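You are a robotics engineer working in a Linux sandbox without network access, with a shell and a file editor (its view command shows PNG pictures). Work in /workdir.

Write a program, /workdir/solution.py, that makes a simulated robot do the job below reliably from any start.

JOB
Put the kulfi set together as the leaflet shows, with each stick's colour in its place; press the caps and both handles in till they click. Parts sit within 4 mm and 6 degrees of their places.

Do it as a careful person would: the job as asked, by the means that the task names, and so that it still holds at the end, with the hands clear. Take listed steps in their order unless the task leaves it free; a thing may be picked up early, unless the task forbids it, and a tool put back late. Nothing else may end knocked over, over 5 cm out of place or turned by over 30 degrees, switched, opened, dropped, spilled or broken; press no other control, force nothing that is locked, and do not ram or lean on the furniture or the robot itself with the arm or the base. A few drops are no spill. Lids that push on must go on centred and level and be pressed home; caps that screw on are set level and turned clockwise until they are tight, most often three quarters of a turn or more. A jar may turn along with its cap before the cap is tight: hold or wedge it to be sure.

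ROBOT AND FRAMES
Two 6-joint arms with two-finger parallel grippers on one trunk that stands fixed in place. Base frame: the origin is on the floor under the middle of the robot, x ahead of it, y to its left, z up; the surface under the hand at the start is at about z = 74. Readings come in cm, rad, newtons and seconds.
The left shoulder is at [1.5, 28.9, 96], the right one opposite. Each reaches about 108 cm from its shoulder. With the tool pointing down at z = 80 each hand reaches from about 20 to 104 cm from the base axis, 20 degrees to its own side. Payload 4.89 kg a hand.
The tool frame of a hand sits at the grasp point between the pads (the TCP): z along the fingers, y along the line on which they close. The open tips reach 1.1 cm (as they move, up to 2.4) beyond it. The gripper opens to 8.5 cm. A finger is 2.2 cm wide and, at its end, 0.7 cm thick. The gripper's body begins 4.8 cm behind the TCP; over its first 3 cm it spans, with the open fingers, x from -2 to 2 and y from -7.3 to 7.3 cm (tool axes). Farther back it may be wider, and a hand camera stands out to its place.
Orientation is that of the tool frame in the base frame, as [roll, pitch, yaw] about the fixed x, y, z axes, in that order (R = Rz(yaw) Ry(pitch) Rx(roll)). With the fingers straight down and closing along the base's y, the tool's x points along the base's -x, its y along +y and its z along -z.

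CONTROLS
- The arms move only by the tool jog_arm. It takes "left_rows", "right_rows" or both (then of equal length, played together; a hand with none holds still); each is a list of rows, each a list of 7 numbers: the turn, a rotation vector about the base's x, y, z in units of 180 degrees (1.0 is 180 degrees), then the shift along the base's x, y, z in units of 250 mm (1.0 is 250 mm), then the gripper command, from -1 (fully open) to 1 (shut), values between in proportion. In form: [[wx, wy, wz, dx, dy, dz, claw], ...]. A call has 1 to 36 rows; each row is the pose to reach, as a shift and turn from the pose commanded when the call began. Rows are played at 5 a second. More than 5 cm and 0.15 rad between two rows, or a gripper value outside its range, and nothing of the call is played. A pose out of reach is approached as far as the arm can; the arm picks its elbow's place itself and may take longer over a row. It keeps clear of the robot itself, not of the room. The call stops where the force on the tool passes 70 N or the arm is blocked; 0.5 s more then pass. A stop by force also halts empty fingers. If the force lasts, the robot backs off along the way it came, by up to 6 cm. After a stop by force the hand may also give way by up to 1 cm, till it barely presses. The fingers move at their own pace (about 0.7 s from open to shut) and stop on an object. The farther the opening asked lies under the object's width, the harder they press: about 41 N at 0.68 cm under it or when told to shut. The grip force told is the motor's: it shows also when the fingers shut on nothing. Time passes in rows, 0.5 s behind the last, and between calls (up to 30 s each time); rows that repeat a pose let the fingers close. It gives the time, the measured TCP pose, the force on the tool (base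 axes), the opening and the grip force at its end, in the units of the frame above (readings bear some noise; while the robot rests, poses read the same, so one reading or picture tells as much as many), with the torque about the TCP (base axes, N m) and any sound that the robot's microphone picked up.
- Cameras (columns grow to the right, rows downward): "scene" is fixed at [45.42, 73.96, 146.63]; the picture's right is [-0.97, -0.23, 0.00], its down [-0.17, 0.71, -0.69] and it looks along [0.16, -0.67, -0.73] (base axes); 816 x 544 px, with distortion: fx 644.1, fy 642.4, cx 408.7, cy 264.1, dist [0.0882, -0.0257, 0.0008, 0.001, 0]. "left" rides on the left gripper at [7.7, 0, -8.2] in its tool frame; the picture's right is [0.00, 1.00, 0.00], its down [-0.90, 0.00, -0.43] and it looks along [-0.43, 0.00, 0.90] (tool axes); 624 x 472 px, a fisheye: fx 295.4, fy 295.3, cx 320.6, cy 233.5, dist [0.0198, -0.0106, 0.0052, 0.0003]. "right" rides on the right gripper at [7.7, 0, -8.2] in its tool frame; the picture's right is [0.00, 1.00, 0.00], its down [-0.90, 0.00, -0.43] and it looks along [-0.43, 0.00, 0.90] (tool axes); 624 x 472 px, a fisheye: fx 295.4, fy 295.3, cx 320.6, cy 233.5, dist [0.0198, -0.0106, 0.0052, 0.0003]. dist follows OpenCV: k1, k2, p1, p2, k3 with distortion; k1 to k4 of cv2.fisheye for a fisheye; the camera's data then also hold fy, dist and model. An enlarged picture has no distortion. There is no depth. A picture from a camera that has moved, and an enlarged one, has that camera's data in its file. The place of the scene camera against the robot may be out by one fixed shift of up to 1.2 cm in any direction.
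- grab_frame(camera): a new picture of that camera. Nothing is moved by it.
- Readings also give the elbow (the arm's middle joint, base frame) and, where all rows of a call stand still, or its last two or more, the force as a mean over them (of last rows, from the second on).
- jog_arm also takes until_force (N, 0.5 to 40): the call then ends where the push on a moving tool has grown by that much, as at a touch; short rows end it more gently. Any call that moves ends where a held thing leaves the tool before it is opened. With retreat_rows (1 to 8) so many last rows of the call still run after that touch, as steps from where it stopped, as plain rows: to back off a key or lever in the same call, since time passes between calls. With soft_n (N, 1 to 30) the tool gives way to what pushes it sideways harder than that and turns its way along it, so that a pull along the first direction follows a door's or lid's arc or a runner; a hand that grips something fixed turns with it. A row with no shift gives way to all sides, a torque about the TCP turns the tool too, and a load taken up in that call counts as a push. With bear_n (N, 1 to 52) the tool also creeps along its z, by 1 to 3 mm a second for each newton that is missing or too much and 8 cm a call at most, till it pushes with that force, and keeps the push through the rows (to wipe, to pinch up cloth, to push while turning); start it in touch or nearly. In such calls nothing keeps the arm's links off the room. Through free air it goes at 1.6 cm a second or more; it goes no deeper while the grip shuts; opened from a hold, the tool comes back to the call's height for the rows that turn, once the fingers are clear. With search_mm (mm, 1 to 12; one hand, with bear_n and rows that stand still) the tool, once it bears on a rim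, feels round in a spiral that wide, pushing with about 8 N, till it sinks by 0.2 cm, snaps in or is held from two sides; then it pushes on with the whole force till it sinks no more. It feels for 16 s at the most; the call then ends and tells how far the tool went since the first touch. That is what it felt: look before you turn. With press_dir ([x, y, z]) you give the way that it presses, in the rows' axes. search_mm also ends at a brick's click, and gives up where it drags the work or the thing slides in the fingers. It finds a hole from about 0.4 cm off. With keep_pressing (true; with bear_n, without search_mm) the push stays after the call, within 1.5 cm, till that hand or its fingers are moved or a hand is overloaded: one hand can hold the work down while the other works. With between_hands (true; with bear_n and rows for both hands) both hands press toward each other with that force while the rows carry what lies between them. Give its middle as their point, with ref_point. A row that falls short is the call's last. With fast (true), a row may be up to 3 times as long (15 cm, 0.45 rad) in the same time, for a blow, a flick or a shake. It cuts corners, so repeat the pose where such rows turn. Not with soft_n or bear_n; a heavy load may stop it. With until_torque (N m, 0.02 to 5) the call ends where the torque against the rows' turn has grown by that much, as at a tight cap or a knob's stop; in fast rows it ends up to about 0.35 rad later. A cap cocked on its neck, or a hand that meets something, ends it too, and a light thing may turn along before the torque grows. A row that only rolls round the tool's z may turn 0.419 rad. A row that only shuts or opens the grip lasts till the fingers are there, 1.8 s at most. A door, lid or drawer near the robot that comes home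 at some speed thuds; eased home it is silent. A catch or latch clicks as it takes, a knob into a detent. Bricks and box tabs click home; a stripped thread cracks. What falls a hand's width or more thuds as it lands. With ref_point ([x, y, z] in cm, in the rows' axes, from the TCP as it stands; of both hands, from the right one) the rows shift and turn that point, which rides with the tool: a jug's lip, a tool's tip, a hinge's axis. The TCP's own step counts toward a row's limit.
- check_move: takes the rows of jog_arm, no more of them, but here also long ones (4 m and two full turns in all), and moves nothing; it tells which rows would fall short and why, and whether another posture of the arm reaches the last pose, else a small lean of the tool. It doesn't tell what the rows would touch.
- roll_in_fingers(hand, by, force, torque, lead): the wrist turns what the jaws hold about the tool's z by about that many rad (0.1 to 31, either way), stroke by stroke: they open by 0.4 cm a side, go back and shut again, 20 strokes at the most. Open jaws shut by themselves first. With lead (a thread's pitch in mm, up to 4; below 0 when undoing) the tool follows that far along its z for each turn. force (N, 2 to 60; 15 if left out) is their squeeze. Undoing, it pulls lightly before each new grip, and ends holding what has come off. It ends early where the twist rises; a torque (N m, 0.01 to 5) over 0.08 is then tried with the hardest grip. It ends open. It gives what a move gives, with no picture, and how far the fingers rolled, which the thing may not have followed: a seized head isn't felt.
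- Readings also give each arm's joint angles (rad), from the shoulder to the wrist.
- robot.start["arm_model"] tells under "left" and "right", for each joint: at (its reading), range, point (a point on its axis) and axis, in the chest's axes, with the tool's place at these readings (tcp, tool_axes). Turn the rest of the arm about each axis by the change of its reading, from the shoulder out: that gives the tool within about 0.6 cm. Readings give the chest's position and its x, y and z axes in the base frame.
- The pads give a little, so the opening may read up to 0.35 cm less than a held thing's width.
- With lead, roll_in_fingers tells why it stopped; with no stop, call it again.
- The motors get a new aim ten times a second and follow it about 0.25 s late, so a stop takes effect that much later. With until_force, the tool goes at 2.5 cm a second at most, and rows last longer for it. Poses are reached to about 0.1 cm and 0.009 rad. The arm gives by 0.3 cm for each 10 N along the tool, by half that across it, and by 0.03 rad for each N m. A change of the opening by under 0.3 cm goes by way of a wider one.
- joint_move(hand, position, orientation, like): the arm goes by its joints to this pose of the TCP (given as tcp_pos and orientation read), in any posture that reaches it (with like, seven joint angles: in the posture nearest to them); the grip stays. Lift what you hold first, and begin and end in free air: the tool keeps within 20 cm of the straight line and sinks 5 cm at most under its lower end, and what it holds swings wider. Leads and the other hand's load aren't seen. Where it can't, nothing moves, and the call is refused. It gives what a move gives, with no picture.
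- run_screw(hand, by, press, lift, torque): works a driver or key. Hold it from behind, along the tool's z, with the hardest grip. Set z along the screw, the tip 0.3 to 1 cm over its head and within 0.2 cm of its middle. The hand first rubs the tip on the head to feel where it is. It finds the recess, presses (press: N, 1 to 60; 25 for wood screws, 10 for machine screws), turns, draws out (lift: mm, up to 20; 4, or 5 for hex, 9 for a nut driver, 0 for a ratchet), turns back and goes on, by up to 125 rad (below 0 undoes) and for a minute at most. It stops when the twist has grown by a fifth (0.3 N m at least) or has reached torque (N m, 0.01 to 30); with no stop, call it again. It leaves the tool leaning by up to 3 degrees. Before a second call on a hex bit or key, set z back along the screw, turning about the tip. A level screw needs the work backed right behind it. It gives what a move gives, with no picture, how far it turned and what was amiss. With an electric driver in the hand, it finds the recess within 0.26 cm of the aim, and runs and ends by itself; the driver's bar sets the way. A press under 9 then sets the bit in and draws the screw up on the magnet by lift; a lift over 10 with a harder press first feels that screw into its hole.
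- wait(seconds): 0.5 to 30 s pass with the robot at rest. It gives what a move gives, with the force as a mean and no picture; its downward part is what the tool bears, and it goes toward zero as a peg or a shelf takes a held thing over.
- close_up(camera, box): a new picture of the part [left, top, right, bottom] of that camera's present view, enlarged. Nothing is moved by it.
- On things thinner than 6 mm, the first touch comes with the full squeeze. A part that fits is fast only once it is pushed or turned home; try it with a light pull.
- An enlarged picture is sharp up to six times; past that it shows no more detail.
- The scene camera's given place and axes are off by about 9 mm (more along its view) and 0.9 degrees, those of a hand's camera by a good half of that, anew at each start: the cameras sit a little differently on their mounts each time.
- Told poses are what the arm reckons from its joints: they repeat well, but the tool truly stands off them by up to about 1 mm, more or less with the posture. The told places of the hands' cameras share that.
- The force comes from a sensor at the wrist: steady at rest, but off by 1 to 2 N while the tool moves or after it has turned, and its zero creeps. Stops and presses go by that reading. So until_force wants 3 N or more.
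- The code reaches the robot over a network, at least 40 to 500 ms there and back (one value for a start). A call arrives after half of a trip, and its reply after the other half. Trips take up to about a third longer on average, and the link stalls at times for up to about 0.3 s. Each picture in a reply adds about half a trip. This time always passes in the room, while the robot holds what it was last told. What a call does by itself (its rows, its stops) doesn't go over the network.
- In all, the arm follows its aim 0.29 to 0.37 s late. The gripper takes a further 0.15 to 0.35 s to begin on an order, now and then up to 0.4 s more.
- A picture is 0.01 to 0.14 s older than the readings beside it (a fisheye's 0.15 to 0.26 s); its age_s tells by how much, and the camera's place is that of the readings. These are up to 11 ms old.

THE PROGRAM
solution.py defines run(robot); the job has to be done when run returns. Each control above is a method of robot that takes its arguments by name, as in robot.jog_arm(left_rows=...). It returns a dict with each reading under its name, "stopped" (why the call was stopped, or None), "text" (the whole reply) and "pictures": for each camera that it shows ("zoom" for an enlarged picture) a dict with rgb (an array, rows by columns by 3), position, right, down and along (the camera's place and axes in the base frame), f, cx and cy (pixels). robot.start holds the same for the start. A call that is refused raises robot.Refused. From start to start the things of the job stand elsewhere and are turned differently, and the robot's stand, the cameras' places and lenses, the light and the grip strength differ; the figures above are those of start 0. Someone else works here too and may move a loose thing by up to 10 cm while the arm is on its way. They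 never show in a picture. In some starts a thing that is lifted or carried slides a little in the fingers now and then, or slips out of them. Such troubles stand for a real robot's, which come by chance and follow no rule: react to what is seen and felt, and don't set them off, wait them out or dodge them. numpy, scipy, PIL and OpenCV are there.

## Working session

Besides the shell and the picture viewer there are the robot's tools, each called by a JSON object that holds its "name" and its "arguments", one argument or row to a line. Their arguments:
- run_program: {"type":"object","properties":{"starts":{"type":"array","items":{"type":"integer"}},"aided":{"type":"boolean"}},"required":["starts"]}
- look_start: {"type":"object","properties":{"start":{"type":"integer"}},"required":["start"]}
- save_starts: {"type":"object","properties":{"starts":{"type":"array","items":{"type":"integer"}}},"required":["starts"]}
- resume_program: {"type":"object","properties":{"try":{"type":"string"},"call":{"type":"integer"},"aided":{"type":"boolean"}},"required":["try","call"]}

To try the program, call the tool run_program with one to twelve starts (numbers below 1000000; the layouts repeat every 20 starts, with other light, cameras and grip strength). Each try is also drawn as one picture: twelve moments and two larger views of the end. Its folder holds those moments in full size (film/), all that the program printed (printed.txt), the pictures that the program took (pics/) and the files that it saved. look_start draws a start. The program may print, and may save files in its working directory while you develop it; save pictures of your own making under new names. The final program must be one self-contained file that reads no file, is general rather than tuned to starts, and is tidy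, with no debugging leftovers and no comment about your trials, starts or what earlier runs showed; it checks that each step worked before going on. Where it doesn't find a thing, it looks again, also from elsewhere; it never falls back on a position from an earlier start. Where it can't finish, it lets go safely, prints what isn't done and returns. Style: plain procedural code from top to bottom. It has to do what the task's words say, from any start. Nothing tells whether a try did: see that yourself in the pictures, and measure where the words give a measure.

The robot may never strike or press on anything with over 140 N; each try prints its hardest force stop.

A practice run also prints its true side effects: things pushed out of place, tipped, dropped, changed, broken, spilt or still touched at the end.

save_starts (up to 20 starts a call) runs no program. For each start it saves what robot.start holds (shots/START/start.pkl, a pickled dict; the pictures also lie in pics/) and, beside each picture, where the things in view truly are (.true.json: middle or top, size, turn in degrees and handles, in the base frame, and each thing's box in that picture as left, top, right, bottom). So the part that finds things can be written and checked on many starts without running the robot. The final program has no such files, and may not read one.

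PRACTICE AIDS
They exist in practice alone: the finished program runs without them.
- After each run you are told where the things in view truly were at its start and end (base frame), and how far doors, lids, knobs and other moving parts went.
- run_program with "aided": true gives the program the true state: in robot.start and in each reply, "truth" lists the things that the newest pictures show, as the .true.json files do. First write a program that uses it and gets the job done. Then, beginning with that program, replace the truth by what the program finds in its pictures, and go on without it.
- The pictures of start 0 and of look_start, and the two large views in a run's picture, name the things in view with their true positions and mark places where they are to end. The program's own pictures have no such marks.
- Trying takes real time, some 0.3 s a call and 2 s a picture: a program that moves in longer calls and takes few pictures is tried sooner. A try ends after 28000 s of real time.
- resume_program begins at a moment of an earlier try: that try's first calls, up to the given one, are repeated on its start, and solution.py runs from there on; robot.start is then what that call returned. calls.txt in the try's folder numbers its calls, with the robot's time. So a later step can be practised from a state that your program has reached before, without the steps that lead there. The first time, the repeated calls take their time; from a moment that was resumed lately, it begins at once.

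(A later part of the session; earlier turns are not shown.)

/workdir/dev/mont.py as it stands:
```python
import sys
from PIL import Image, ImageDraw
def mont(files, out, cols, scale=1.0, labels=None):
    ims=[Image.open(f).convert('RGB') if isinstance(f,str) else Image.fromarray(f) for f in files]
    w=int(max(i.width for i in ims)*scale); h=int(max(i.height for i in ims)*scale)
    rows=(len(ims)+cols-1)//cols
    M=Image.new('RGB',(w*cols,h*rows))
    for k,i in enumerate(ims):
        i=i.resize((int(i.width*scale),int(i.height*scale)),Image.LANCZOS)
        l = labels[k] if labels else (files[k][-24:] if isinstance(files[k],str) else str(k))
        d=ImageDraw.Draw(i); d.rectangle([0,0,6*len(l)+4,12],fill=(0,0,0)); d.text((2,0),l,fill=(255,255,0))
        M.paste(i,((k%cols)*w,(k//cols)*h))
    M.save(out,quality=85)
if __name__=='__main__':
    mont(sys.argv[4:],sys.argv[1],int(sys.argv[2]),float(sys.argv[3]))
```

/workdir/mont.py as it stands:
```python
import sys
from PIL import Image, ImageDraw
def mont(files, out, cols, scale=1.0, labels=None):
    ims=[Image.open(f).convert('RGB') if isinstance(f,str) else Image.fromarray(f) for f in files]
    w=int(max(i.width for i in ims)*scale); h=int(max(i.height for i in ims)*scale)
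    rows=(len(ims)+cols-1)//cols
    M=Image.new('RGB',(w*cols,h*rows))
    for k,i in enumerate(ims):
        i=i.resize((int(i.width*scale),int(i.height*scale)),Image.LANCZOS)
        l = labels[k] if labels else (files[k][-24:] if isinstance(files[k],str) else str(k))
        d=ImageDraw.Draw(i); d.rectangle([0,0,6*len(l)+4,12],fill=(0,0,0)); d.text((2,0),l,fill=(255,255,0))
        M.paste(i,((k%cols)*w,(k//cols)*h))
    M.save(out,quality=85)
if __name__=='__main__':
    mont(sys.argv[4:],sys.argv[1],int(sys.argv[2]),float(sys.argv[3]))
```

View /workdir/v/b.jpg

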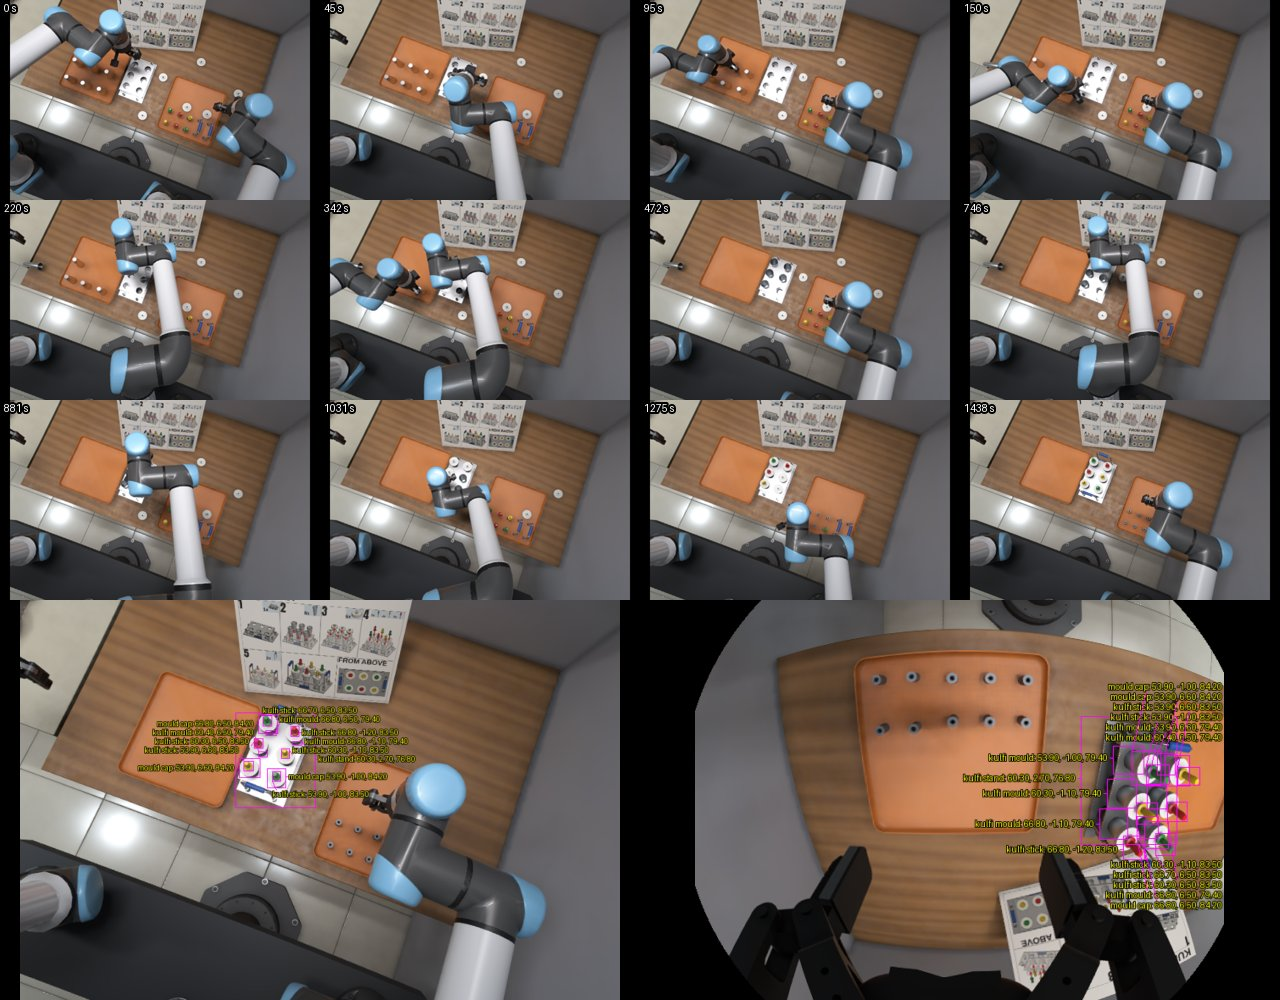

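```bash
cd /workdir; awk '{printf "%s:%d:%s ", $1, $2, substr($4,1,1)}' runs/034_start203/calls.txt | fold -w 220 | sed -n 1,40p; ls runs/034_start203/pics/*.png | xargs -n1 basename | sort -V | sed 's/.png//; s/_zoom/z/; s/_right/R/; s/_left/L/; s/_scene/S/' | tr '\n' ' '
```

```text
1:2:j 2:2:c 3:6:j 4:6:c 5:10:j 6:10:c 7:14:j 8:14:c 9:18:j 10:18:c 11:22:j 12:25:j 13:25:c 14:29:j 15:29:c 16:33:j 17:34:c 18:38:j 19:38:c 20:41:j 21:42:c 22:45:j 23:45:c 24:45:c 25:48:j 26:48:g 27:51:j 28:51:g 29:53:j 3
0:53:g 31:56:j 32:56:g 33:59:j 34:59:g 35:65:j 36:65:g 37:68:j 38:68:g 39:70:j 40:70:g 41:74:j 42:75:c 43:75:g 44:78:j 45:79:j 46:80:c 47:83:j 48:84:c 49:87:j 50:88:c 51:89:j 52:91:j 53:94:j 54:96:j 55:98:j 56:103:j 57:1
04:j 58:105:j 59:107:j 60:110:j 61:111:c 62:111:c 63:114:j 64:115:c 65:115:c 66:119:j 67:121:j 68:121:g 69:124:j 70:124:g 71:134:j 72:134:c 73:137:j 74:138:c 75:141:j 76:142:c 77:145:j 78:146:c 79:149:j 80:150:c 81:153:j
 82:153:c 83:157:j 84:157:c 85:161:j 86:161:c 87:165:j 88:165:c 89:167:j 90:168:j 91:172:j 92:174:j 93:176:j 94:178:j 95:184:j 96:184:c 97:186:j 98:189:j 99:191:j 100:193:j 101:195:j 102:200:j 103:203:j 104:203:c 105:204
:c 106:207:j 107:210:j 108:213:j 109:215:j 110:217:j 111:219:j 112:219:c 113:223:j 114:223:c 115:225:j 116:226:j 117:230:j 118:232:j 119:233:j 120:236:j 121:241:j 122:242:c 123:244:j 124:247:j 125:249:j 126:251:j 127:252
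:j 128:257:j 129:260:j 130:260:c 131:261:c 132:264:j 133:267:j 134:270:j 135:272:j 136:274:j 137:276:j 138:276:c 139:279:j 140:280:c 141:281:j 142:283:j 143:286:j 144:288:j 145:290:j 146:293:j 147:298:j 148:298:c 149:302
:j 150:305:j 151:307:j 152:309:j 153:311:j 154:315:j 155:319:j 156:319:c 157:320:c 158:323:j 159:326:j 160:329:j 161:331:j 162:333:j 163:335:j 164:335:c 165:339:j 166:340:c 167:341:j 168:343:j 169:346:j 170:348:j 171:350
:j 172:353:j 173:359:j 174:359:c 175:361:j 176:364:j 177:366:j 178:368:j 179:370:j 180:374:j 181:378:j 182:378:c 183:379:c 184:380:j 185:383:j 186:386:j 187:388:j 188:391:j 189:393:j 190:394:c 191:397:j 192:397:c 193:399
:j 194:401:j 195:404:j 196:406:j 197:408:j 198:411:j 199:416:j 200:417:c 201:419:j 202:422:j 203:424:j 204:426:j 205:427:j 206:432:j 207:435:j 208:435:c 209:436:c 210:439:j 211:442:j 212:445:j 213:447:j 214:449:j 215:452
:j 216:452:c 217:452:c 218:456:j 219:459:j 220:461:j 221:464:j 222:465:j 223:467:j 224:468:c 225:471:j 226:473:j 227:474:g 228:476:j 229:476:g 230:478:j 231:479:g 232:481:j 233:481:g 234:483:j 235:484:g 236:486:j 237:486
:g 238:489:j 239:491:j 240:491:g 241:494:j 242:494:g 243:507:j 244:508:c 245:511:j 246:511:c 247:515:j 248:516:c 249:519:j 250:519:c 251:523:j 252:523:c 253:527:j 254:527:c 255:531:j 256:531:c 257:534:j 258:535:c 259:538
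:j 260:540:j 261:541:g 262:543:j 263:543:g 264:553:j 265:554:c 266:557:j 267:558:c 268:562:j 269:562:c 270:565:j 271:566:c 272:570:j 273:570:c 274:573:j 275:574:c 276:577:j 277:578:c 278:581:j 279:581:c 280:584:j 281:584
:g 282:587:j 283:587:g 284:604:j 285:604:c 286:607:j 287:607:c 288:611:j 289:612:c 290:615:j 291:615:c 292:620:j 293:620:c 294:623:j 295:624:c 296:627:j 297:628:c 298:631:j 299:632:c 300:635:j 301:635:g 302:637:j 303:637
:g 304:646:j 305:647:c 306:650:j 307:650:c 308:654:j 309:654:c 310:658:j 311:659:c 312:663:j 313:663:c 314:666:j 315:667:c 316:671:j 317:671:c 318:675:j 319:676:c 320:679:j 321:681:j 322:681:g 323:683:j 324:684:g 325:692
:j 326:693:c 327:696:j 328:696:c 329:700:j 330:700:c 331:703:j 332:704:c 333:708:j 334:708:c 335:711:j 336:712:c 337:715:j 338:716:c 339:719:j 340:719:c 341:722:j 342:723:g 343:725:j 344:725:g 345:734:j 346:735:c 347:738
:j 348:738:c 349:742:j 350:742:c 351:746:j 352:746:c 353:749:j 354:750:c 355:753:j 356:753:c 357:757:j 358:758:c 359:761:j 360:761:c 361:764:j 362:766:j 363:767:g 364:769:j 365:769:g 366:771:j 367:772:g 368:774:j 369:777
:j 370:777:g 371:779:j 372:779:g 373:791:j 374:792:c 375:795:j 376:795:c 377:799:j 378:799:c 379:803:j 380:803:c 381:807:j 382:807:c 383:810:j 384:811:c 385:814:j 386:815:c 387:818:j 388:818:c 389:822:j 390:824:j 391:824
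:g 392:826:j 393:827:g 394:835:j 395:835:c 396:839:j 397:839:c 398:844:j 399:844:c 400:846:j 401:848:j 402:851:j 403:853:j 404:855:j 405:858:j 406:862:j 407:863:c 408:863:c 409:867:j 410:870:j 411:872:j 412:874:j 413:876
:j 414:880:j 415:884:j 416:884:c 417:884:c 418:886:j 419:889:j 420:892:j 421:894:j 422:896:j 423:898:j 424:899:c 425:904:j 426:904:c 427:905:j 428:907:j 429:911:j 430:913:j 431:915:j 432:918:j 433:919:c 434:919:c 435:924
:j 436:927:j 437:928:j 438:930:j 439:932:j 440:934:j 441:935:c 442:940:j 443:940:c 444:942:j 445:944:j 446:947:j 447:949:j 448:951:j 449:954:j 450:955:c 451:955:c 452:959:j 453:962:j 454:964:j 455:966:j 456:968:j 457:970
:j 458:970:c 459:975:j 460:975:c 461:977:j 462:979:j 463:982:j 464:984:j 465:986:j 466:989:j 467:989:c 468:989:c 469:994:j 470:997:j 471:998:j 472:1000:j 473:1003:j 474:1004:j 475:1005:c 476:1011:j 477:1012:c 478:1013:j 
479:1015:j 480:1019:j 481:1021:j 482:1022:j 483:1027:j 484:1028:c 485:1028:c 486:1030:j 487:1033:j 488:1035:j 489:1037:j 490:1039:j 491:1041:j 492:1041:c 493:1048:j 494:1049:c 495:1050:j 496:1052:j 497:1055:j 498:1057:j 
499:1059:j 500:1064:j 501:1064:c 502:1065:c 503:1069:j 504:1072:j 505:1074:j 506:1076:j 507:1078:j 508:1080:j 509:1080:c 510:1087:j 511:1088:c 512:1089:j 513:1091:j 514:1095:j 515:1097:j 516:1099:j 517:1104:j 518:1104:c 
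519:1105:c 520:1109:j 521:1112:j 522:1114:j 523:1116:j 524:1118:j 525:1120:j 526:1120:c 527:1124:j 528:1124:c 529:1126:j 530:1127:j 531:1130:j 532:1132:j 533:1134:j 534:1138:j 535:1138:c 536:1139:c 537:1141:j 538:1141:c 
539:1142:j 540:1145:j 541:1149:j 542:1152:j 543:1153:j 544:1155:j 545:1156:c 546:1160:j 547:1160:c 548:1162:j 549:1164:j 550:1167:j 551:1169:j 552:1171:j 553:1175:j 554:1175:c 555:1175:c 556:1177:j 557:1178:c 558:1179:j 
559:1182:j 560:1186:j 561:1188:j 562:1190:j 563:1192:j 564:1192:c 565:1196:j 566:1196:c 567:1198:j 568:1200:j 569:1203:j 570:1205:j 571:1207:j 572:1211:j 573:1211:c 574:1212:c 575:1214:j 576:1214:c 577:1216:j 578:1219:j 
579:1222:j 580:1225:j 581:1227:j 582:1228:j 583:1229:c 584:1233:j 585:1234:c 586:1235:j 587:1237:j 588:1240:j 589:1242:j 590:1244:j 591:1248:j 592:1248:c 593:1249:c 594:1250:j 595:1251:c 596:1252:j 597:1255:j 598:1259:j 
599:1261:j 600:1263:j 601:1265:j 602:1266:c 603:1270:j 604:1270:c 605:1270:g 606:1274:j 607:1275:c 608:1278:j 609:1278:c 610:1280:j 611:1280:c 612:1282:j 613:1284:j 614:1287:j 615:1289:j 616:1291:j 617:1294:j 618:1294:c 
619:1295:c 620:1297:j 621:1297:c 622:1299:j 623:1302:j 624:1305:j 625:1308:j 626:1310:j 627:1312:j 628:1312:c 629:1316:j 630:1316:c 631:1318:j 632:1319:j 633:1323:j 634:1325:j 635:1327:j 636:1331:j 637:1331:c 638:1331:c 
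639:1333:j 640:1333:c 641:1335:j 642:1338:j 643:1341:j 644:1344:j 645:1346:j 646:1348:j 647:1348:c 648:1353:j 649:1353:c 650:1355:j 651:1356:j 652:1359:j 653:1361:j 654:1363:j 655:1368:j 656:1368:c 657:1369:c 658:1371:j 
659:1371:c 660:1374:j 661:1376:j 662:1379:j 663:1381:j 664:1384:j 665:1386:j 666:1386:c 667:1391:j 668:1391:c 669:1393:j 670:1394:j 671:1398:j 672:1400:j 673:1402:j 674:1407:j 675:1407:c 676:1407:c 677:1410:j 678:1410:c 
679:1413:j 680:1415:j 681:1419:j 682:1421:j 683:1424:j 684:1426:j 685:1426:c 686:1430:j 687:1431:c 688:1434:j 689:1434:c 690:1435:c 691:1438:j 000L 000R 000S 002z 005z 007z 010z 012z 016z 019z 021z 024z 026z 029z 030z 032R 035R 037R 039R 042R 045L 047L 049L 052z 053L 057z 060z 062z 077z 078z 080z 081z 085L 087L 090z 092z 095z 097z 100z 102z 104z 107z 109z 119z 128z 129z 138z 140z 149z 159z 160z 168z 170z 179z 188z 189z 197z 199z 208z 217z 218z 226z 228z 237z 246z 247z 255z 256z 263z 267L 269L 271L 273L 275L 277L 280R 282R 285z 287z 289z 291z 293z 295z 297z 300z 303L 305L 307z 309z 311z 314z 316z 318z 320z 322z 324L 326L 329z 331z 333z 335z 337z 339z 341z 343z 345L 348L 350z 352z 354z 356z 358z 360z 363z 365z 368R 370R 372z 374z 376z 378z 381z 383z 385z 387z 389R 391R 393z 395z 397z 400z 402z 404z 406z 408z 411L 413L 415L 418R 420R 423z 425z 427z 429z 431z 433z 435z 437z 440L 442L 445z 447z 449z 457z 458z 467z 468z 475z 477z 484z 485z 493z 495z 502z 503z 510z 512z 520z 521z 528z 530z 537z 538z 546z 548z 555z 556z 563z 566z 573z 574z 581z 583z 590z 591z 593z 601z 603z 610z 611z 613z 620z 622z 630z 631z 633z 640z 642z 649z 650z 652z 659z 661z 662R 665z 667z 669z 676z 677z 679z 686z 688z 695z 696z 698z 706z 708z 715z 716z 718z 725z 727z 734z 735z 737z 745z 747z 749z 750z 
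```

```bash
cd /workdir; ls src; wc -l src/*.py; grep -n "^def " src/e_*.py src/f_*.py | cut -c1-120
```

```text
a_base.py
b_stand.py
c_find.py
d_survey.py
e_pick.py
f_place.py
z_run.py
  675 src/a_base.py
  114 src/b_stand.py
  207 src/c_find.py
  342 src/d_survey.py
  364 src/e_pick.py
  276 src/f_place.py
   28 src/z_run.py
 2006 total
src/e_pick.py:21:def slants(kind):
src/e_pick.py:27:def nearby(cloud, point):
src/e_pick.py:31:def pose_cost(hand, tool, above, widths, cloud):
src/e_pick.py:41:def is_lying(where):
src/e_pick.py:45:def rod_of(name, where):
src/e_pick.py:50:def yaws_for(hand, name, where):
src/e_pick.py:57:def hover_over(hand, tool):
src/e_pick.py:62:def grasp_pose(name, where, axes):
src/e_pick.py:75:def can_pass_on(hand, name, hold):
src/e_pick.py:80:def choose_grasp(hand, thing, options):
src/e_pick.py:99:def plan_pick(thing, options):
src/e_pick.py:110:def squared(kind, hold):
src/e_pick.py:116:def centred(name, hold):
src/e_pick.py:125:def take(hand, kind, name, where):
src/e_pick.py:136:def let_go(hand, spare=1.0):
src/e_pick.py:141:def reach_in(hand, name, tool):
src/e_pick.py:153:def look_again(hand, thing, middle):
src/e_pick.py:176:def pick_up(hand, thing, options):
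src/e_pick.py:210:def set_down(hand):
src/e_pick.py:231:def listed(kind, colour):
src/e_pick.py:235:def find_part(kind, colour):
src/e_pick.py:254:def view_load(hand):
src/e_pick.py:262:def ways_to_slide(load, own):
src/e_pick.py:280:def measure_hold(hand, pictures):
src/e_pick.py:298:def show_load():
src/e_pick.py:309:def hand_over(slant):
src/e_pick.py:343:def get_part(kind, colour, options):
src/f_place.py:12:def tool_for(hand, place, yaw):
src/f_place.py:17:def choose_yaw(hand, kind, index, name, hold, spare=0.0):
src/f_place.py:30:def nominal_hold(name, slant):
src/f_place.py:34:def hold_costs(kind, index):
src/f_place.py:40:def track_stand(hand, picture):
src/f_place.py:56:def fit_ring(picture, centre, rings, reaches, hidden, loose=0.0):
src/f_place.py:64:def find_seat(picture, kind, index, place):
src/f_place.py:82:def load_height(hand, place):
src/f_place.py:86:def bear_down(hand, force, **options):
src/f_place.py:90:def insert(hand, place, yaw, feel):
src/f_place.py:114:def release(hand):
src/f_place.py:122:def line_up(hand, index, yaw):
src/f_place.py:144:def put_in(hand, index):
src/f_place.py:163:def shows_seated(picture, kind, index):
src/f_place.py:172:def is_seated(hand, kind, index):
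src/f_place.py:188:def press_home(hand, kind, index):
src/f_place.py:204:def press_till(count, kind, index):
src/f_place.py:211:def press_all():
src/f_place.py:225:def fit_next(kind, index):
src/f_place.py:246:def out_of_place():
src/f_place.py:258:def assemble():
```

```bash
cd /workdir; cat src/d_survey.py
```

```text
# ---------------------------------------------------------------- keeping clear

def body_points(kind, where):
    rings = [circle(a + (b - a) * s, radius_a + (radius_b - radius_a) * s, int(8 + 8 * radius_b), b - a)
             for a, b, radius_a, radius_b in RODS[kind] for s in np.linspace(0, 1, 2 + int(np.linalg.norm(b - a) / 0.8))]
    return placed(np.vstack(rings), *where)[:, :3]


def leaflet_points():
    left, right, low, high = LEAFLET_EDGES
    sheet = np.array([(x, y, 0.0) for x in np.linspace(left, right, 28) for y in np.linspace(low, high, 21)])
    return S["leaflet"][0] + sheet @ S["leaflet"][1].T


def obstacles(without=None):
    """Points on everything that the gripper must not touch; without is a thing, or a place (kind, index) of the set."""
    clouds = [body_points(thing["kind"], thing["where"]) for thing in S["things"] if thing is not without]
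    clouds += [body_points(kind, seat(kind, index)) for kind, index in S["seated"] if (kind, index) != without]
    clouds += [circle(place + UP * 3.2, 0.7, 10)[:, :3] for place in S["holders"]]
    rims = [rectangle(np.array(TRAY_HALF) - inset, z) for inset, z in ((0.0, TRAY_RIM), (0.4, TRAY_RIM), (0.9, 0.8))]
    clouds += [placed(np.vstack(rims), at_height(tray, S["table"]), rot(UP * tray[2]))[:, :3] for tray in S["trays"].values()]
    stand = [rectangle(np.array(PLATE_HALF) - inset, PLATE_Z) for inset in np.arange(0, 6.1, 1.0)]
    stand += [rectangle(BASE_HALF, SEAT_Z), segment(*[np.array([x, -BASE_HALF[1], 2.4]) for x in (-3, 3)])]
    stand += [circle(np.array([x, y, SOCKET_Z]), 0.7, 10) for x in (-SOCKET_X, SOCKET_X) for y in (-SOCKET_Y, SOCKET_Y)]
    clouds.append(at_height(Y * S["edge"], S["table"]) + grid(X, np.arange(30, 112, 2.0), UP, np.arange(0, 28, 3.0)))
    return np.vstack(clouds + S["bumps"] + [on_stand(np.vstack(stand)[:, :3]), leaflet_points()])


def clearance(tool, widths, cloud):
    """The least distance between the points and the room that the gripper takes up on its way in along its axis,
    with the fingers moving between the two widths."""
    local = (cloud - tool[0]) @ tool[1]
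    local = local[np.hypot(local[:, 0], local[:, 1]) < 14]
    local[:, 1] = np.abs(local[:, 1])
    shut, inner, tip = min(widths) / 2, max(widths) / 2, finger_reach(min(widths))
    boxes = ((-1.1, 1.1, shut, inner + 0.7, tip), (-1.1, 1.1, shut, inner + 1.4, tip - 0.55),
             (-1.9, 1.9, -1, inner + 1.6, tip - 3.6), (-1.4, 1.4, -1, inner + 3.5, tip - 4.3),
             (-1.4, 1.4, -1, inner / 2 + 5.2, -3.8), (-1.4, 1.4, -1, 6.6 + 0.24 * inner, -5.3),
             (-5.5, 10.1, -1, 1.7, -8.3), (-3.9, 3.9, -1, 3.9, -10.1), (-7.0, 7.0, -1, 7.0, -18.0))
    least = 5.0
    for x0, x1, y0, y1, z1 in boxes if len(local) else ():
        outside = np.column_stack([np.maximum(x0 - local[:, 0], local[:, 0] - x1),
                                   np.maximum(y0 - local[:, 1], local[:, 1] - y1), local[:, 2] - z1])
        least = min(least, (np.linalg.norm(np.maximum(outside, 0), axis=1) + np.minimum(outside.max(axis=1), 0)).min())
    return least


def hang(hand, axes):
    """How far the fingers, the wrist or the load reach below the TCP with the tool turned this way."""
    load, bare = S["load"][hand], max(2.8, 11 * (1 - axes[2, 2] ** 2))
    if load is None:
        return bare
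    return max(bare, -body_points(load["kind"], compose((np.zeros(3), axes), load["hold"]))[:, 2].min())


def tallest():
    """The height of the highest part on the table or the stand."""
    if any(kind == "stick" for kind, _ in S["seated"]):
        return S["table"] + BOSS_Z + STICK_LENGTH - STICK_SHAFT
    return S["table"] + SEAT_Z + HANDLE_HEIGHT + HANDLE_GRIP_RADIUS


def safe_height(hand, axes):
    return tallest() + 1.5 + hang(hand, axes)


def route(hand, goal):
    """Waypoints to the goal that pass over everything on the table and in front of the leaflet."""
    place, axes = pose(hand)
    height = max(safe_height(hand, axes), safe_height(hand, goal[1]))
    start, end = at_height(place, max(place[2], height)), at_height(goal[0], max(goal[0][2], height))
    way = [(start, axes)] if start[2] > place[2] + 0.3 else []
    if S["leaflet"] is not None:
        sheet = leaflet_points()
        sheet = sheet[sheet[:, 2] > min(start[2], end[2]) - hang(hand, axes) - 2]
        line = np.linspace(start, end, 12)[1:-1]
        if len(sheet) and np.linalg.norm(line[:, None, :2] - sheet[:, :2], axis=2).min() < 9:
            near, far = sorted((start, end), key=lambda point: point[0])
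            way.append((np.array([near[0], far[1], far[2]]), axes if far is start else goal[1]))
    return way + ([(end, goal[1])] if end[2] > goal[0][2] + 0.3 else []) + [goal]


def travel(**goals):
    return move({hand: route(hand, goal) for hand, goal in goals.items()})


def rest_pose(hand):
    return np.array([np.clip(S["stand"][0] - 8, 45, 65), 50.0 if hand == "left" else -30.0, S["table"] + 33]), DOWN


def make_room(hand):
    """Sends the other hand to its own side, unless it is there."""
    other = OTHER[hand]
    if SIDE[other] * (pose(other)[0][1] - rest_pose(other)[0][1]) < -3:
        travel(**{other: rest_pose(other)})


def recover():
    """Lifts the hands after a step was broken off, and takes each back to its rest by its joints."""
    for hand in OTHER:
        place, axes = pose(hand)
        with suppress(RuntimeError):
            go(hand, (at_height(place, max(place[2] + 1, safe_height(hand, axes) + 4)), axes), step=1.0, until_force=15)
    for hand in sorted(OTHER, key=lambda hand: -SIDE[hand] * pose(hand)[0][1]):
        place, axes = rest_pose(hand)
        try:
            S["reply"] = listen(S["robot"].joint_move(
                hand=hand, position=place.tolist(), orientation=Rotation.from_matrix(axes).as_euler("xyz").tolist(),
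                like=list(S["robot"].start[hand + "_joint angles"])))
        except S["robot"].Refused:
            with suppress(RuntimeError):
                go(hand, *route(hand, (place, axes)), until_force=15)


# ---------------------------------------------------------------- the first look round

def begin(robot):
    S.clear()
    S.update(robot=robot, reply=robot.start, latched=0, table=74.0, stand=np.array([60.0, 0.0, 0.0]), leaflet=None,
             seated=[], things=[], trays={}, holders=[], bumps=[], lost=None,
             mount={}, width={}, load={}, lens={}, camera={})
    S["edge"] = shoulder("right")[1] - 16
    for hand in OTHER:
        lens = robot.start["pictures"][hand]
        S["lens"][hand], S["mount"][hand], S["width"][hand], S["load"][hand] = lens, np.zeros(6), FULL_OPENING, None
        S["camera"][hand] = compose(inverse(pose(hand)), (np.array(lens["position"], float), camera_axes(lens)))


def locate_stand(hand, picture):
    """Finds the stand anywhere on the table, but for which way round it is."""
    for x, y in ((0, 0), (55, 0), (68, 0), (60, 15), (60, -12), (45, 0)):
        if x:
            travel(**{hand: (np.array([x, y, S["table"] + 34]), DOWN)})
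            picture = wide_view(hand)
        stand, _, share = search_stand(picture, np.array([65.0, 0.0, 0.0]), 30, np.arange(0, np.pi, 0.05), 2.0)
        if share > 0.55:
            S["stand"] = np.array([*stand[:2], S["stand"][2] + wrap(stand[2] - S["stand"][2], np.pi)])
            return True
    return False


def stand_views(hand):
    """Pictures of the stand from above, from the front, from both sides and off the middle of the view."""
    pictures, centre = [], on_stand(np.zeros(3), PLATE_Z)
    wishes = ((0, ((0, -20, 29), (0, -10, 29), (0, 0, 29), (0, 10, 29))), (0, ((75, 0, 27), (60, 10, 27), (45, 20, 27))),
              (0, ((0, 25, 34), (0, 15, 34))), (0, ((-75, 0, 31), (-60, 10, 31), (-45, 20, 31))),
              (20, ((0, -10, 42), (0, 0, 42), (0, 10, 42))))
    for aside, choices in wishes:
        poses = [viewpoint(hand, centre + Y * aside * SIDE[hand], distance, down(np.radians(yaw * SIDE[hand]), np.radians(lean)))
                 for yaw, lean, distance in choices]
        poses = [goal for goal in poses if in_reach(hand, goal)]
        if poses:
            travel(**{hand: poses[0]})
            pictures.append(close_view(hand, centre, 14))
    return pictures


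def calibrate(hand):
    """Works out how the hand's camera sits on it. Returns the pictures, or None if the stand is not to be seen."""
    for _ in range(3):
        pictures = stand_views(hand)
        mount, stand, rise, count = fit_mount(pictures, S["stand"])
        if count > 2:
            S["mount"][hand], S["stand"] = mount, stand
            S["table"] += rise
            return [mounted(picture, mount) for picture in pictures]
        if not locate_stand(hand, wide_view(hand)):
            break
    return None


def settle_label(hand, pictures):
    """Turns the stand's frame so that its label is on the -y side."""
    votes = sum(map(label_votes, pictures))
    for side, lean in ((1, 0.0), (-1, 0.0), (1, 0.3), (-1, 0.3)):
        if abs(votes) >= 1:
            break
        yaw = np.clip(wrap(S["stand"][2] - side * np.pi / 2), -1.8, 1.8)
        label = on_stand(Y * side * BASE_HALF[1], 1.5)
        goal = viewpoint(hand, label, 32, down(yaw, lean))
        if in_reach(hand, goal):
            travel(**{hand: goal})
            votes += label_votes(close_view(hand, label, 8))
    if votes < 0:
        S["stand"][2] = wrap(S["stand"][2] + np.pi)
    return abs(votes) >= 0.5


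def read_leaflet(hand):
    """Reads the colour for each hole, in two enlarged pictures that must agree."""
    for ahead, side in ((26, -10), (26, 4), (26, -22), (36, -10), (18, -10), (26, 20), (36, 8), (36, -26)):
        target = np.array([S["stand"][0] + ahead, S["stand"][1] + side, S["table"] + 6])
        place = np.array([min(target[0] - 27, S["stand"][0], 76), target[1], S["table"] + 28])
        travel(**{hand: (place, down(0.0, np.arctan2(target[0] - place[0], 26) - 0.35))})
        first = find_plan(close_view(hand, target, 16))
        second = first and find_plan(close_view(hand, first[1][0], 9))
        if second and second[0] == first[0]:
            S["plan"], S["leaflet"] = second
            return True
    return False


def remember(found, picture):
    """Takes things into the list; of two sightings of one thing the nearer and clearer one is kept."""
    for thing in found:
        thing["merit"] = thing["share"] / np.linalg.norm(thing["where"][0] - picture["eye"])
        same = [old for old in S["things"] if old["kind"] == thing["kind"] and gap(old["where"][0], thing["where"][0]) < 2]
        if all(old["merit"] < thing["merit"] for old in same):
            forget(*same)
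            S["things"].append(thing)
            for x in {"stick": [0.0], "handle": [-SOCKET_Y, SOCKET_Y]}.get(thing["kind"], []):
                place = thing["where"][0] + thing["where"][1][:, 0] * x
                S["holders"] = [old for old in S["holders"] if gap(old, place) > 1.5] + [place]


def forget(*things):
    S["things"] = [old for old in S["things"] if not any(old is thing for thing in things)]


def on_leaflet(picture, point):
    origin, axes = S["leaflet"]
    eye, point = (picture["eye"] - origin) @ axes, (point - origin) @ axes
    x, y, _ = eye + (point - eye) * eye[2] / (eye[2] - point[2] + 1e-9)
    left, right, low, high = LEAFLET_EDGES
    return point[2] < 0 and left < x < right and low < y < high


def find_things(picture, kind, centre, half):
    finder = {"mould": find_moulds, "cap": find_caps, "stick": find_sticks, "handle": find_handles}[kind]
    return [thing for thing in finder(picture, centre, half)
            if not on_stand_area(thing["where"][0]) and not on_leaflet(picture, thing["where"][0])
            and (kind == "cap" or floor_at(thing["where"][0]) > S["table"] or len(S["trays"]) < 2)]


def overview(hand, x, y):
    """A wide picture from high over this place, or from as near to there as the hand gets."""
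    goal = np.array([np.clip(x, 42, 85), y, S["table"] + 30]), DOWN
    while not in_reach(hand, goal):
        goal = shifted(goal, unit(rest_pose(hand)[0] - goal[0]))
    travel(**{hand: goal})
    return wide_view(hand)


def view_from_above(hand, target, yaw):
    """Takes the hand's camera to where it sees the target from above, from about this side."""
    poses = [viewpoint(hand, target, 22, down(yaw * turn, lean)) for turn in (1.0, 0.5, 0.0) for lean in (0.0, 0.2, 0.4, 0.6)]
    poses = [(at_height(place, max(place[2], safe_height(hand, axes))), axes) for place, axes in poses]
    travel(**{hand: next((goal for goal in poses if in_reach(hand, goal)), poses[-1])})


def survey(hand, round_number=0):
    """Looks over the hand's side of the table and lists the parts that are there."""
    kinds = ("mould",) if hand == "left" else ("cap", "stick", "handle")
    forget(*[thing for thing in S["things"] if thing["kind"] in kinds])
    offset = 5 * heading(2.4 * round_number)[:2] * (round_number > 0)
    pictures = [overview(hand, *offset + (min(S["stand"][0] + 3, 82), SIDE[hand] * 31))]
    tray = find_tray(pictures, pictures[0]["eye"] + X * 7, 22)
    if tray is not None:
        S["trays"][hand] = tray
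        if hand == "right":
            S["edge"] = find_edge(pictures[0], tray)
    x, y = S["trays"].get(hand, pose(hand)[0])[:2]
    spots = ((x - 5, y - 4), (x + 5, y + 4)) if hand == "left" else \
        ((x - 5, y + 5), (x - 5, y - 7), (x + 12, y), (S["stand"][0] - 2, S["stand"][1] - 4))
    pictures += [overview(hand, *offset + spot) for spot in spots]
    tray = None if tray is None else find_tray(pictures[:4], tray, 2.0)
    if tray is not None:
        S["trays"][hand] = tray
    for picture in pictures:
        for kind in kinds:
            centre, half = (picture["eye"] + X * 10, 36) if kind == "cap" else (picture["eye"] + X * 3, 20)
            remember(find_things(picture, kind, centre, half), picture)


def is_listed(thing):
    """Whether this is a part that is on the list already, or one in the set."""
    known = S["things"] + [{"kind": kind, "where": seat(kind, index)} for kind, index in S["seated"]]
    return any(old["kind"] == thing["kind"] and np.linalg.norm(middle_of(old) - middle_of(thing)) < 2.5 for old in known)


def look_for(kind, colour, place):
    """Looks round a place for a part that is not on the list, standing or fallen; returns whether one was found."""
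    hand = "left" if place[1] > S["stand"][1] + 6 else "right"
    make_room(hand)
    S["width"][hand] = FULL_OPENING
    pictures = [overview(hand, place[0] - 1, place[1] + side) for side in (-7, 7)]
    for picture in pictures:
        standing = [thing for thing in find_things(picture, kind, place, 18) if thing.get("colour") == colour and not is_listed(thing)]
        if standing:
            remember(standing, picture)
            return True
    guesses = find_strays(pictures, kind, colour, at_height(place, S["table"] + TRAY_FLOOR / 2), 24)
    for z in (PLATE_Z, CAP_Z + CAP_FACE)[:1 + (kind != "mould")] if on_stand_area(place, 14) else ():
        guesses += [thing for thing in find_strays(pictures, kind, colour, on_stand(np.zeros(3), z), 12)
                    if on_stand_area(middle_of(thing))]
    guesses = [thing for thing in guesses if not is_listed(thing) and not on_leaflet(pictures[0], middle_of(thing) - UP)]
    for _ in range(4):
        if not guesses:
            break
        middle, pictures = middle_of(max(guesses, key=lambda thing: thing["share"])), []
        for yaw in (-0.7, 0.7):
            view_from_above(hand, middle, yaw)
            pictures.append(close_view(hand, middle, MIDDLE[kind] + 3))
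        thing = max((fit_stray(pictures, thing, (0.8, 0.5, 0.3, 0.2, 0.15, 0.1, 0.1)) for thing in guesses
                     if gap(middle_of(thing), middle) < 2), key=lambda thing: thing["share"])
        if thing["share"] > 0.5 and not is_listed(thing):
            S["things"].append({**thing, "stray": True, "merit": 0.0})
            return True
        guesses = [thing for thing in guesses if gap(middle_of(thing), middle) >= 2]
    return False


def take_stock(hand, kinds):
    """Surveys until all parts of these kinds have been seen, three times at the most."""
    for round_number in range(3):
        survey(hand, round_number)
        if all(sum(thing["kind"] == kind for thing in S["things"]) >= (2 if kind == "handle" else 6) for kind in kinds):
            break


def look_round():
    """Calibrates both cameras on the stand, reads the leaflet and lists the parts. Returns what failed, or None."""
    if not locate_stand("left", adopt(S["robot"].start["pictures"]["left"], "left")):
        return "the stand was not found"
    make_room("left")
    if not calibrate("left"):
        return "the left camera could not be checked against the stand"
    left_table = S["table"]
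    travel(left=rest_pose("left"))
    pictures = calibrate("right")
    if not pictures:
        return "the right camera could not be checked against the stand"
    S["table"] = (S["table"] + left_table) / 2
    if not settle_label("right", pictures):
        return "the stand's label was not found"
    if not read_leaflet("right"):
        return "the leaflet could not be read"
    take_stock("right", ("cap", "stick", "handle"))
    take_stock("left", ("mould",))
    return None
```

```bash
cd /workdir; sed -n 136,364p src/e_pick.py; sed -n 200,276p src/f_place.py; cat src/z_run.py
```

```text
def let_go(hand, spare=1.0):
    S["load"][hand] = None
    grip(hand, min(FULL_OPENING, opening(hand) + spare))


def reach_in(hand, name, tool):
    """Brings the open fingers round a part, gently at the end; returns whether they got there."""
    go(hand, backed(tool, 6.0), step=2.5)
    if name == "boss":
        go(hand, backed(tool, 0.8), step=0.5, until_force=6)
        if go(hand, shifted(tool, -0.7 * UP), step=0.15, until_force=4) and pose(hand)[0][2] < tool[0][2] + 0.45:
            go(hand, shifted(pose(hand), 0.08 * UP))
            return True
        return False
    return not go(hand, tool, step=0.5, until_force=6) or np.linalg.norm(pose(hand)[0] - tool[0]) < (0.3 if name == "cap" else 0.5)


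def look_again(hand, thing, middle):
    """The thing as it is seen from close by or else from two sides, where it was or near there; None if it has gone."""
    kind, place = thing["kind"], thing["where"][0]
    forget(thing)
    if thing.get("stray"):
        where, share = fit_part([close_view(hand, middle, 7.0)], kind, thing["where"], (0.1, 0.1, 0.1), (0.02, 0.02, 0),
                                (0.3, 0.2, 0.1), pivot=MIDDLE[kind])
        S["things"] += [{**thing, "where": where}] * (share > 0.3)
        return S["things"][-1] if share > 0.3 else None
    for half, yaw in ((2.5, None), (12.0, None), (2.5, -0.7), (2.5, 0.7)):
        if yaw is not None:
            make_room(hand)
            view_from_above(hand, middle, yaw)
        picture = close_view(hand, middle, 6.0) if half < 5 else wide_view(hand)
        found = [new for new in find_things(picture, kind, place, half) if new.get("colour") == thing.get("colour")
                 and all(gap(old["where"][0], new["where"][0]) > 2 for old in S["things"] if old["kind"] == kind)]
        if found:
            new = min(found, key=lambda new: gap(new["where"][0], place))
            remember([new], picture)
            return new
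    return None


def pick_up(hand, thing, options):
    """Takes a part from where it stands and lifts it; returns whether it is held."""
    kind, S["bumps"] = thing["kind"], []
    for _ in range(4):
        _, name, axes = choose_grasp(hand, thing, options)
        if name is None:
            break
        point, _, before, _ = GRIPS[name]
        S["width"][hand] = before
        travel(**{hand: hover_over(hand, grasp_pose(name, thing["where"], axes))})
        expected, thing = thing, look_again(hand, thing, thing["where"][0] + thing["where"][1] @ point)
        if thing is None:
            return False
        if gap(thing["where"][0], expected["where"][0]) > 1.0:
            continue
        if name == "handle":
            axes = rot(UP * wrap(bearing(thing["where"][1][:, 0]) - bearing(expected["where"][1][:, 0]), np.pi)) @ axes
        tool = grasp_pose(name, thing["where"], axes)
        travel(**{hand: hover_over(hand, tool)})
        if not reach_in(hand, name, tool):
            tips = [(0.0, side * (before / 2 + 0.4), finger_reach(before)) for side in (-1, 1)]
            S["bumps"].append(pose(hand)[0] + np.array(tips) @ pose(hand)[1].T)
        elif take(hand, kind, name, thing["where"]):
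            forget(thing)
            S["bumps"] = []
            go(hand, shifted(tool, UP * 4.5), step=1.5)
            return True
        options = {key: cost + 2 * (key[0] == name) for key, cost in options.items()}
        grip(hand, before)
        go(hand, hover_over(hand, tool), step=2.5)
    forget(thing)
    return False


def set_down(hand):
    """Lowers the load on to a free spot that both hands reach, best on the moulds' tray, and lets it go there."""
    hold, cloud = S["load"][hand]["hold"], obstacles()
    tray = S["trays"].get("left", rest_pose("left")[0])
    axes = down(1.2)
    if not is_lying(hold):
        axes = rot(swing(axes @ hold[1][:, 2] * np.sign((axes @ hold[1])[2, 2]), UP)) @ axes
    spots = [at_height(spot, floor_at(spot) + 1.0)
             for spot in grid(X, tray[0] + np.arange(-10, 9, 2.0), Y, np.arange(-8, tray[1], 2.0))]
    height = safe_height(hand, axes)
    spot = max(spots, key=lambda spot: min(9.0, np.hypot(*(cloud - spot)[:, :2].T).min()) + 2 * in_tray(spot, tray)
               + 20 * (in_reach(hand, (spot, axes)) and in_reach(hand, (at_height(spot, height), axes))))
    make_room(hand)
    go(hand, (at_height(pose(hand)[0], max(pose(hand)[0][2], height)), pose(hand)[1]))
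    travel(**{hand: (at_height(spot, height), axes)})
    go(hand, (spot, axes), step=0.3, until_force=4)
    let_go(hand, 1.5)
    S["lost"] = spot
    go(hand, shifted(pose(hand), UP * 6.0), step=1.5)


def listed(kind, colour):
    return [thing for thing in S["things"] if thing["kind"] == kind and thing.get("colour") == colour]


def find_part(kind, colour):
    """Looks for a part that was lost, and all over the table if none of this kind is on the list."""
    if S["lost"] is not None:
        place, S["lost"] = S["lost"], None
        look_for(kind, colour, place)
    hand = "left" if kind == "mould" else "right"
    for round_number in (1, 2, 3):
        if listed(kind, colour):
            break
        make_room(hand)
        S["width"][hand] = FULL_OPENING
        survey(hand, round_number)
        for ahead, side in ((0, 0), (0, 32), (18, 14), (18, 40), (0, -32), (18, -18)):
            place = at_height(S["stand"], S["table"]) + X * ahead + Y * side * SIDE[hand] + 4 * heading(2.4 * round_number)
            if round_number > 1 and not listed(kind, colour):
                look_for(kind, colour, place)
    return listed(kind, colour)


def view_load(hand):
    """An enlarged picture of the load and of what lies just beyond it."""
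    load = S["load"][hand]
    where = compose(pose(hand), load["hold"])
    height, radius = {"mould": (6.0, 6.0), "cap": (0.0, 5.5), "stick": (6.0, 6.0), "handle": (8.0, 8.0)}[load["kind"]]
    return close_view(hand, where[0] + where[1][:, 2] * height, radius)


def ways_to_slide(load, own):
    """How a load may have moved in the fingers, as far as its own or the other hand's camera can tell.

    Returns the turns and the shifts to try, and how far a fit may shift and turn it from there.
    """
    across = load["hold"][1][1]
    if load["grip"] == "handle" and own:
        return (grid(X, np.arange(-0.2, 0.201, 0.008), across, [0.0]),
                grid(Y, np.arange(-0.4, 0.41, 0.04), UP, np.arange(-0.6, 0.61, 0.2)), (0.03, 0.15, 0.3), (0.03, 0.003, 0))
    if load["grip"] == "handle":
        return (grid(X, np.arange(-0.3, 0.301, 0.025), across, np.arange(-0.15, 0.151, 0.05)),
                grid(X, np.arange(-1.5, 1.51, 0.15), UP, np.arange(-3, 3.01, 0.15)), (0.3, 0.2, 0.3), (0.05, 0.05, 0))
    turn = {"mould": (0.03, 0.05, 0), "cap": (0.02, 0.04, 0), "stick": (0.01, 0.04, 0)}.get(load["kind"])
    slides = grid(X, np.arange(-1.5, 1.51, 0.09), UP, np.arange(-3, 3.01, 0.09))
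    return (grid(X, [0.0], across, np.arange(-0.3, 0.301, 0.03)), np.vstack([slides + Y * y for y in (-0.2, 0.0, 0.2)]),
            (0.4, 0.15 if own else 0.2, 0.4), turn if own else (0.05, 0.05, 0))


def measure_hold(hand, pictures):
    """Measures how the load sits in the fingers, where it may have slid; returns the share of it that agrees."""
    load, own = S["load"][hand], pictures[0]["hand"] == hand
    kind, hold, pivot, by_bar = load["kind"], load["hold"], GRIPS[load["grip"]][0][2], load["grip"] == "handle"
    pictures = [riding_with(hand, picture) for picture in pictures]
    turns, shifts, shift, turn = ways_to_slide(load, own)
    best = fit_part(pictures, kind, hold, np.minimum(shift, (0.2, 0.2, 0.1)), turn, (0.4, 0.25, 0.15, 0.1), pivot=pivot)
    if best[1] < 0.85 or by_bar:
        to_beat = best[1] + 0.06 * (not by_bar)
        for start in search_part(pictures, kind, [turned(hold, vector, pivot) for vector in turns], shifts, 5):
            other = fit_part(pictures, kind, start, shift, turn, (0.2, 0.15, 0.1, 0.06, 0.06), pivot=pivot)
            if other[1] > to_beat:
                best, to_beat = other, other[1]
    if best[1] > (0.6 if by_bar else 0.4):
        load["hold"] = squared(kind, centred("handle", best[0]) if by_bar and not own else best[0])
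    return best[1]


def show_load():
    """Holds the right hand's load before the left camera, turned two ways, and measures how it is held."""
    place, pictures = np.array([58.0, -6.0, S["table"] + 36]), []
    for yaw in sorted((-0.8, 0.8), key=lambda yaw: abs(yaw - swing_and_yaw(pose("right")[1])[1])):
        middle = place + down(yaw) @ (S["load"]["right"]["hold"][0] + 6 * S["load"]["right"]["hold"][1][:, 2])
        travel(right=(place, down(yaw)), left=viewpoint("left", middle, 28, down(-np.pi / 2, 0.8)))
        pictures.append(close_view("left", middle, 10.0))
    travel(left=rest_pose("left"))
    return measure_hold("right", pictures)


def hand_over(slant):
    """Passes the left hand's load to the right hand, which takes it by its top with this slant."""
    load, way = S["load"]["left"], heading(-0.96)
    kind, hold = load["kind"], load["hold"]
    meeting = np.array([59.7, -2.5, S["table"] + 28])
    axes = down(bearing(way)) if is_lying(hold) else frame(way, np.cross(way, UP))
    axes = rot(swing(axes @ hold[1][:, 2], way)) @ axes
    giver = meeting - axes @ (hold[0] + hold[1] @ GRIPS[kind][0]), axes

    def taker(where):
        sides = (where[1][:, 0], -where[1][:, 0]) if kind == "handle" else (-UP,)
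        tools = [grasp_pose(kind, where, frame(where[1][:, 2], side) @ down(0.0, *slant)) for side in sides]
        return min(tools, key=lambda tool: abs(swing_and_yaw(tool[1])[1]))

    standby = backed(taker(compose(giver, hold)), 11.5)
    S["width"]["right"] = GRIPS[kind][2]
    if pose("left")[0][1] < 14:
        travel(left=rest_pose("left"))
    travel(right=(standby[0], down(-0.5)))
    travel(left=giver, right=standby)
    for _ in range(3):
        middle = middle_of({"kind": kind, "where": compose(giver, load["hold"])}) + 2.5 * way * (kind != "cap")
        measure_hold("left", [close_view(hand, middle, 6.5) for hand in ("right", "left")[:1 + is_lying(hold)]])
        where = compose(pose("left"), load["hold"])
        if reach_in("right", kind, taker(where)) and take("right", kind, kind, where):
            let_go("left", 2.5)
            break
        grip("right", GRIPS[kind][2])
        go("right", standby)
    go("left", backed(giver, 9.0))
    place, axes = pose("right")[0], down(-0.3, *slant)
    move({"left": [rest_pose("left")], "right": [(at_height(place, max(place[2], safe_height("right", axes))), axes)]})


def get_part(kind, colour, options):
    """Gets a part of this kind into the right hand, held by its top; returns False if there is none to be had."""
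    for _ in range(20):
        hand = "right" if holding("right") else "left"
        load = S["load"][hand]
        if load is None:
            plans = [(*plan_pick(thing, options), thing) for thing in find_part(kind, colour)]
            if not plans:
                break
            _, hand, grips, thing = min(plans, key=lambda plan: plan[0] - 20 * on_stand_area(middle_of(plan[3])))
            if hand == "right" or thing.get("stray"):
                make_room(hand)
            pick_up(hand, thing, grips)
        elif hand == "right" and any(load["grip"] == key[0] for key in options):
            return True
        elif can_pass_on(hand, load["grip"], load["hold"]):
            hand_over(min((key for key in options if key[0] == kind), key=options.get)[1:])
            if holding("left"):
                set_down("left")
        else:
            set_down(hand)
    return False
        bear_down(hand, 9)
    go(hand, shifted(tool, UP * 8), step=0.8)


def press_till(count, kind, index):
    """Presses a part home until count parts are latched, a few times at the most."""
    for _ in range(5):
        if S["latched"] < count:
            press_home("right", kind, index)


def press_all():
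    """Presses the handles and the caps in turn while a click is missing; returns whether all are latched."""
    parts = [part for part in S["seated"][::-1] if part[0] in LATCHING]
    for kind, index in parts * 2:
        try:
            if S["latched"] < len(parts) and is_seated("right", kind, index):
                latched = S["latched"]
                press_home("right", kind, index)
                press_till(latched, kind, index)
        except RuntimeError:
            recover()
    return S["latched"] >= len(parts)


def fit_next(kind, index):
    """Brings one part to its place on the stand and presses it in if it latches; returns whether it is there."""
    colour = S["plan"][index] if kind == "stick" else None
    latched = S["latched"]
    for attempt in range(7):
        try:
            if attempt and not holding("right") and is_seated("right", kind, index):
                if kind in LATCHING:
                    press_till(latched + 1, kind, index)
                S["lost"] = None
                return True
            if not get_part(kind, colour, hold_costs(kind, index)):
                return False
            S["lost"] = seat(kind, index)[0]
            if not put_in("right", index):
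                set_down("right")
        except RuntimeError:
            recover()
    return False


def out_of_place():
    """Looks over the whole set; returns the caps, sticks and handles that are not in their places."""
    centre = on_stand(np.zeros(3), BOSS_Z)
    make_room("right")
    S["width"]["right"] = FULL_OPENING
    travel(right=viewpoint("right", centre, 30, down(0.0, 0.15)))
    picture = close_view("right", centre, 15.0)
    track_stand("right", picture)
    return [(kind, index) for kind, index in S["seated"] if kind != "mould"
            and not shows_seated(picture, kind, index) and not is_seated("right", kind, index)]


def assemble():
    """Does the leaflet's steps in their order, and again those that have not held. Returns what is not done, or None."""
    holes = sorted(range(len(HOLES)), key=lambda index: -gap(seat("mould", index)[0], shoulder("right")))
    for _ in range(3):
        for kind in (*LAYERS, "handle"):
            for index in (0, 1) if kind == "handle" else holes:
                if (kind, index) in S["seated"]:
                    continue
                if not fit_next(kind, index):
                    return f"{kind} {index + 1} and the steps after it"
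                S["seated"].append((kind, index))
            latched = press_all()
        missing = out_of_place()
        if not missing:
            return None if latched else "the click of a cap or a handle"
        if any(kind == "cap" for kind, _ in missing):
            break
        S["seated"], S["lost"] = [part for part in S["seated"] if part not in missing], seat(*missing[0])[0]
    return ", ".join(f"{kind} {index + 1}" for kind, index in missing)


# ---------------------------------------------------------------- the job

def finish():
    """Sets down whatever is still held and takes both hands clear of the set."""
    for hand in OTHER:
        if holding(hand):
            set_down(hand)
    travel(left=rest_pose("left"), right=rest_pose("right"))


def persevere(step):
    """Runs a step, anew if a move breaks it off; returns what it left undone, or None."""
    for _ in range(3):
        try:
            return step()
        except (RuntimeError, S["robot"].Refused) as error:
            reason = str(error)
            recover()
    return f"the rest of the job, because {reason}"


def run(robot):
    begin(robot)
    failure = persevere(look_round) or persevere(assemble)
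    persevere(finish)
    print("Not done: " + failure if failure else "The kulfi set is put together.")
```

```bash
cd /workdir; p=runs/034_start203/pics; python dev/mont.py v/a.jpg 4 0.5 $p/057z* 2>/dev/null; python dev/mont.py v/a.jpg 4 0.48 $p/062_zoom.png $p/077_zoom.png $p/078_zoom.png $p/085_left.png $p/087_left.png $p/267_left.png $p/280_right.png $p/440_left.png $p/442_left.png $p/445_zoom.png $p/447_zoom.png $p/449_zoom.png
```

```text
(no output)
```

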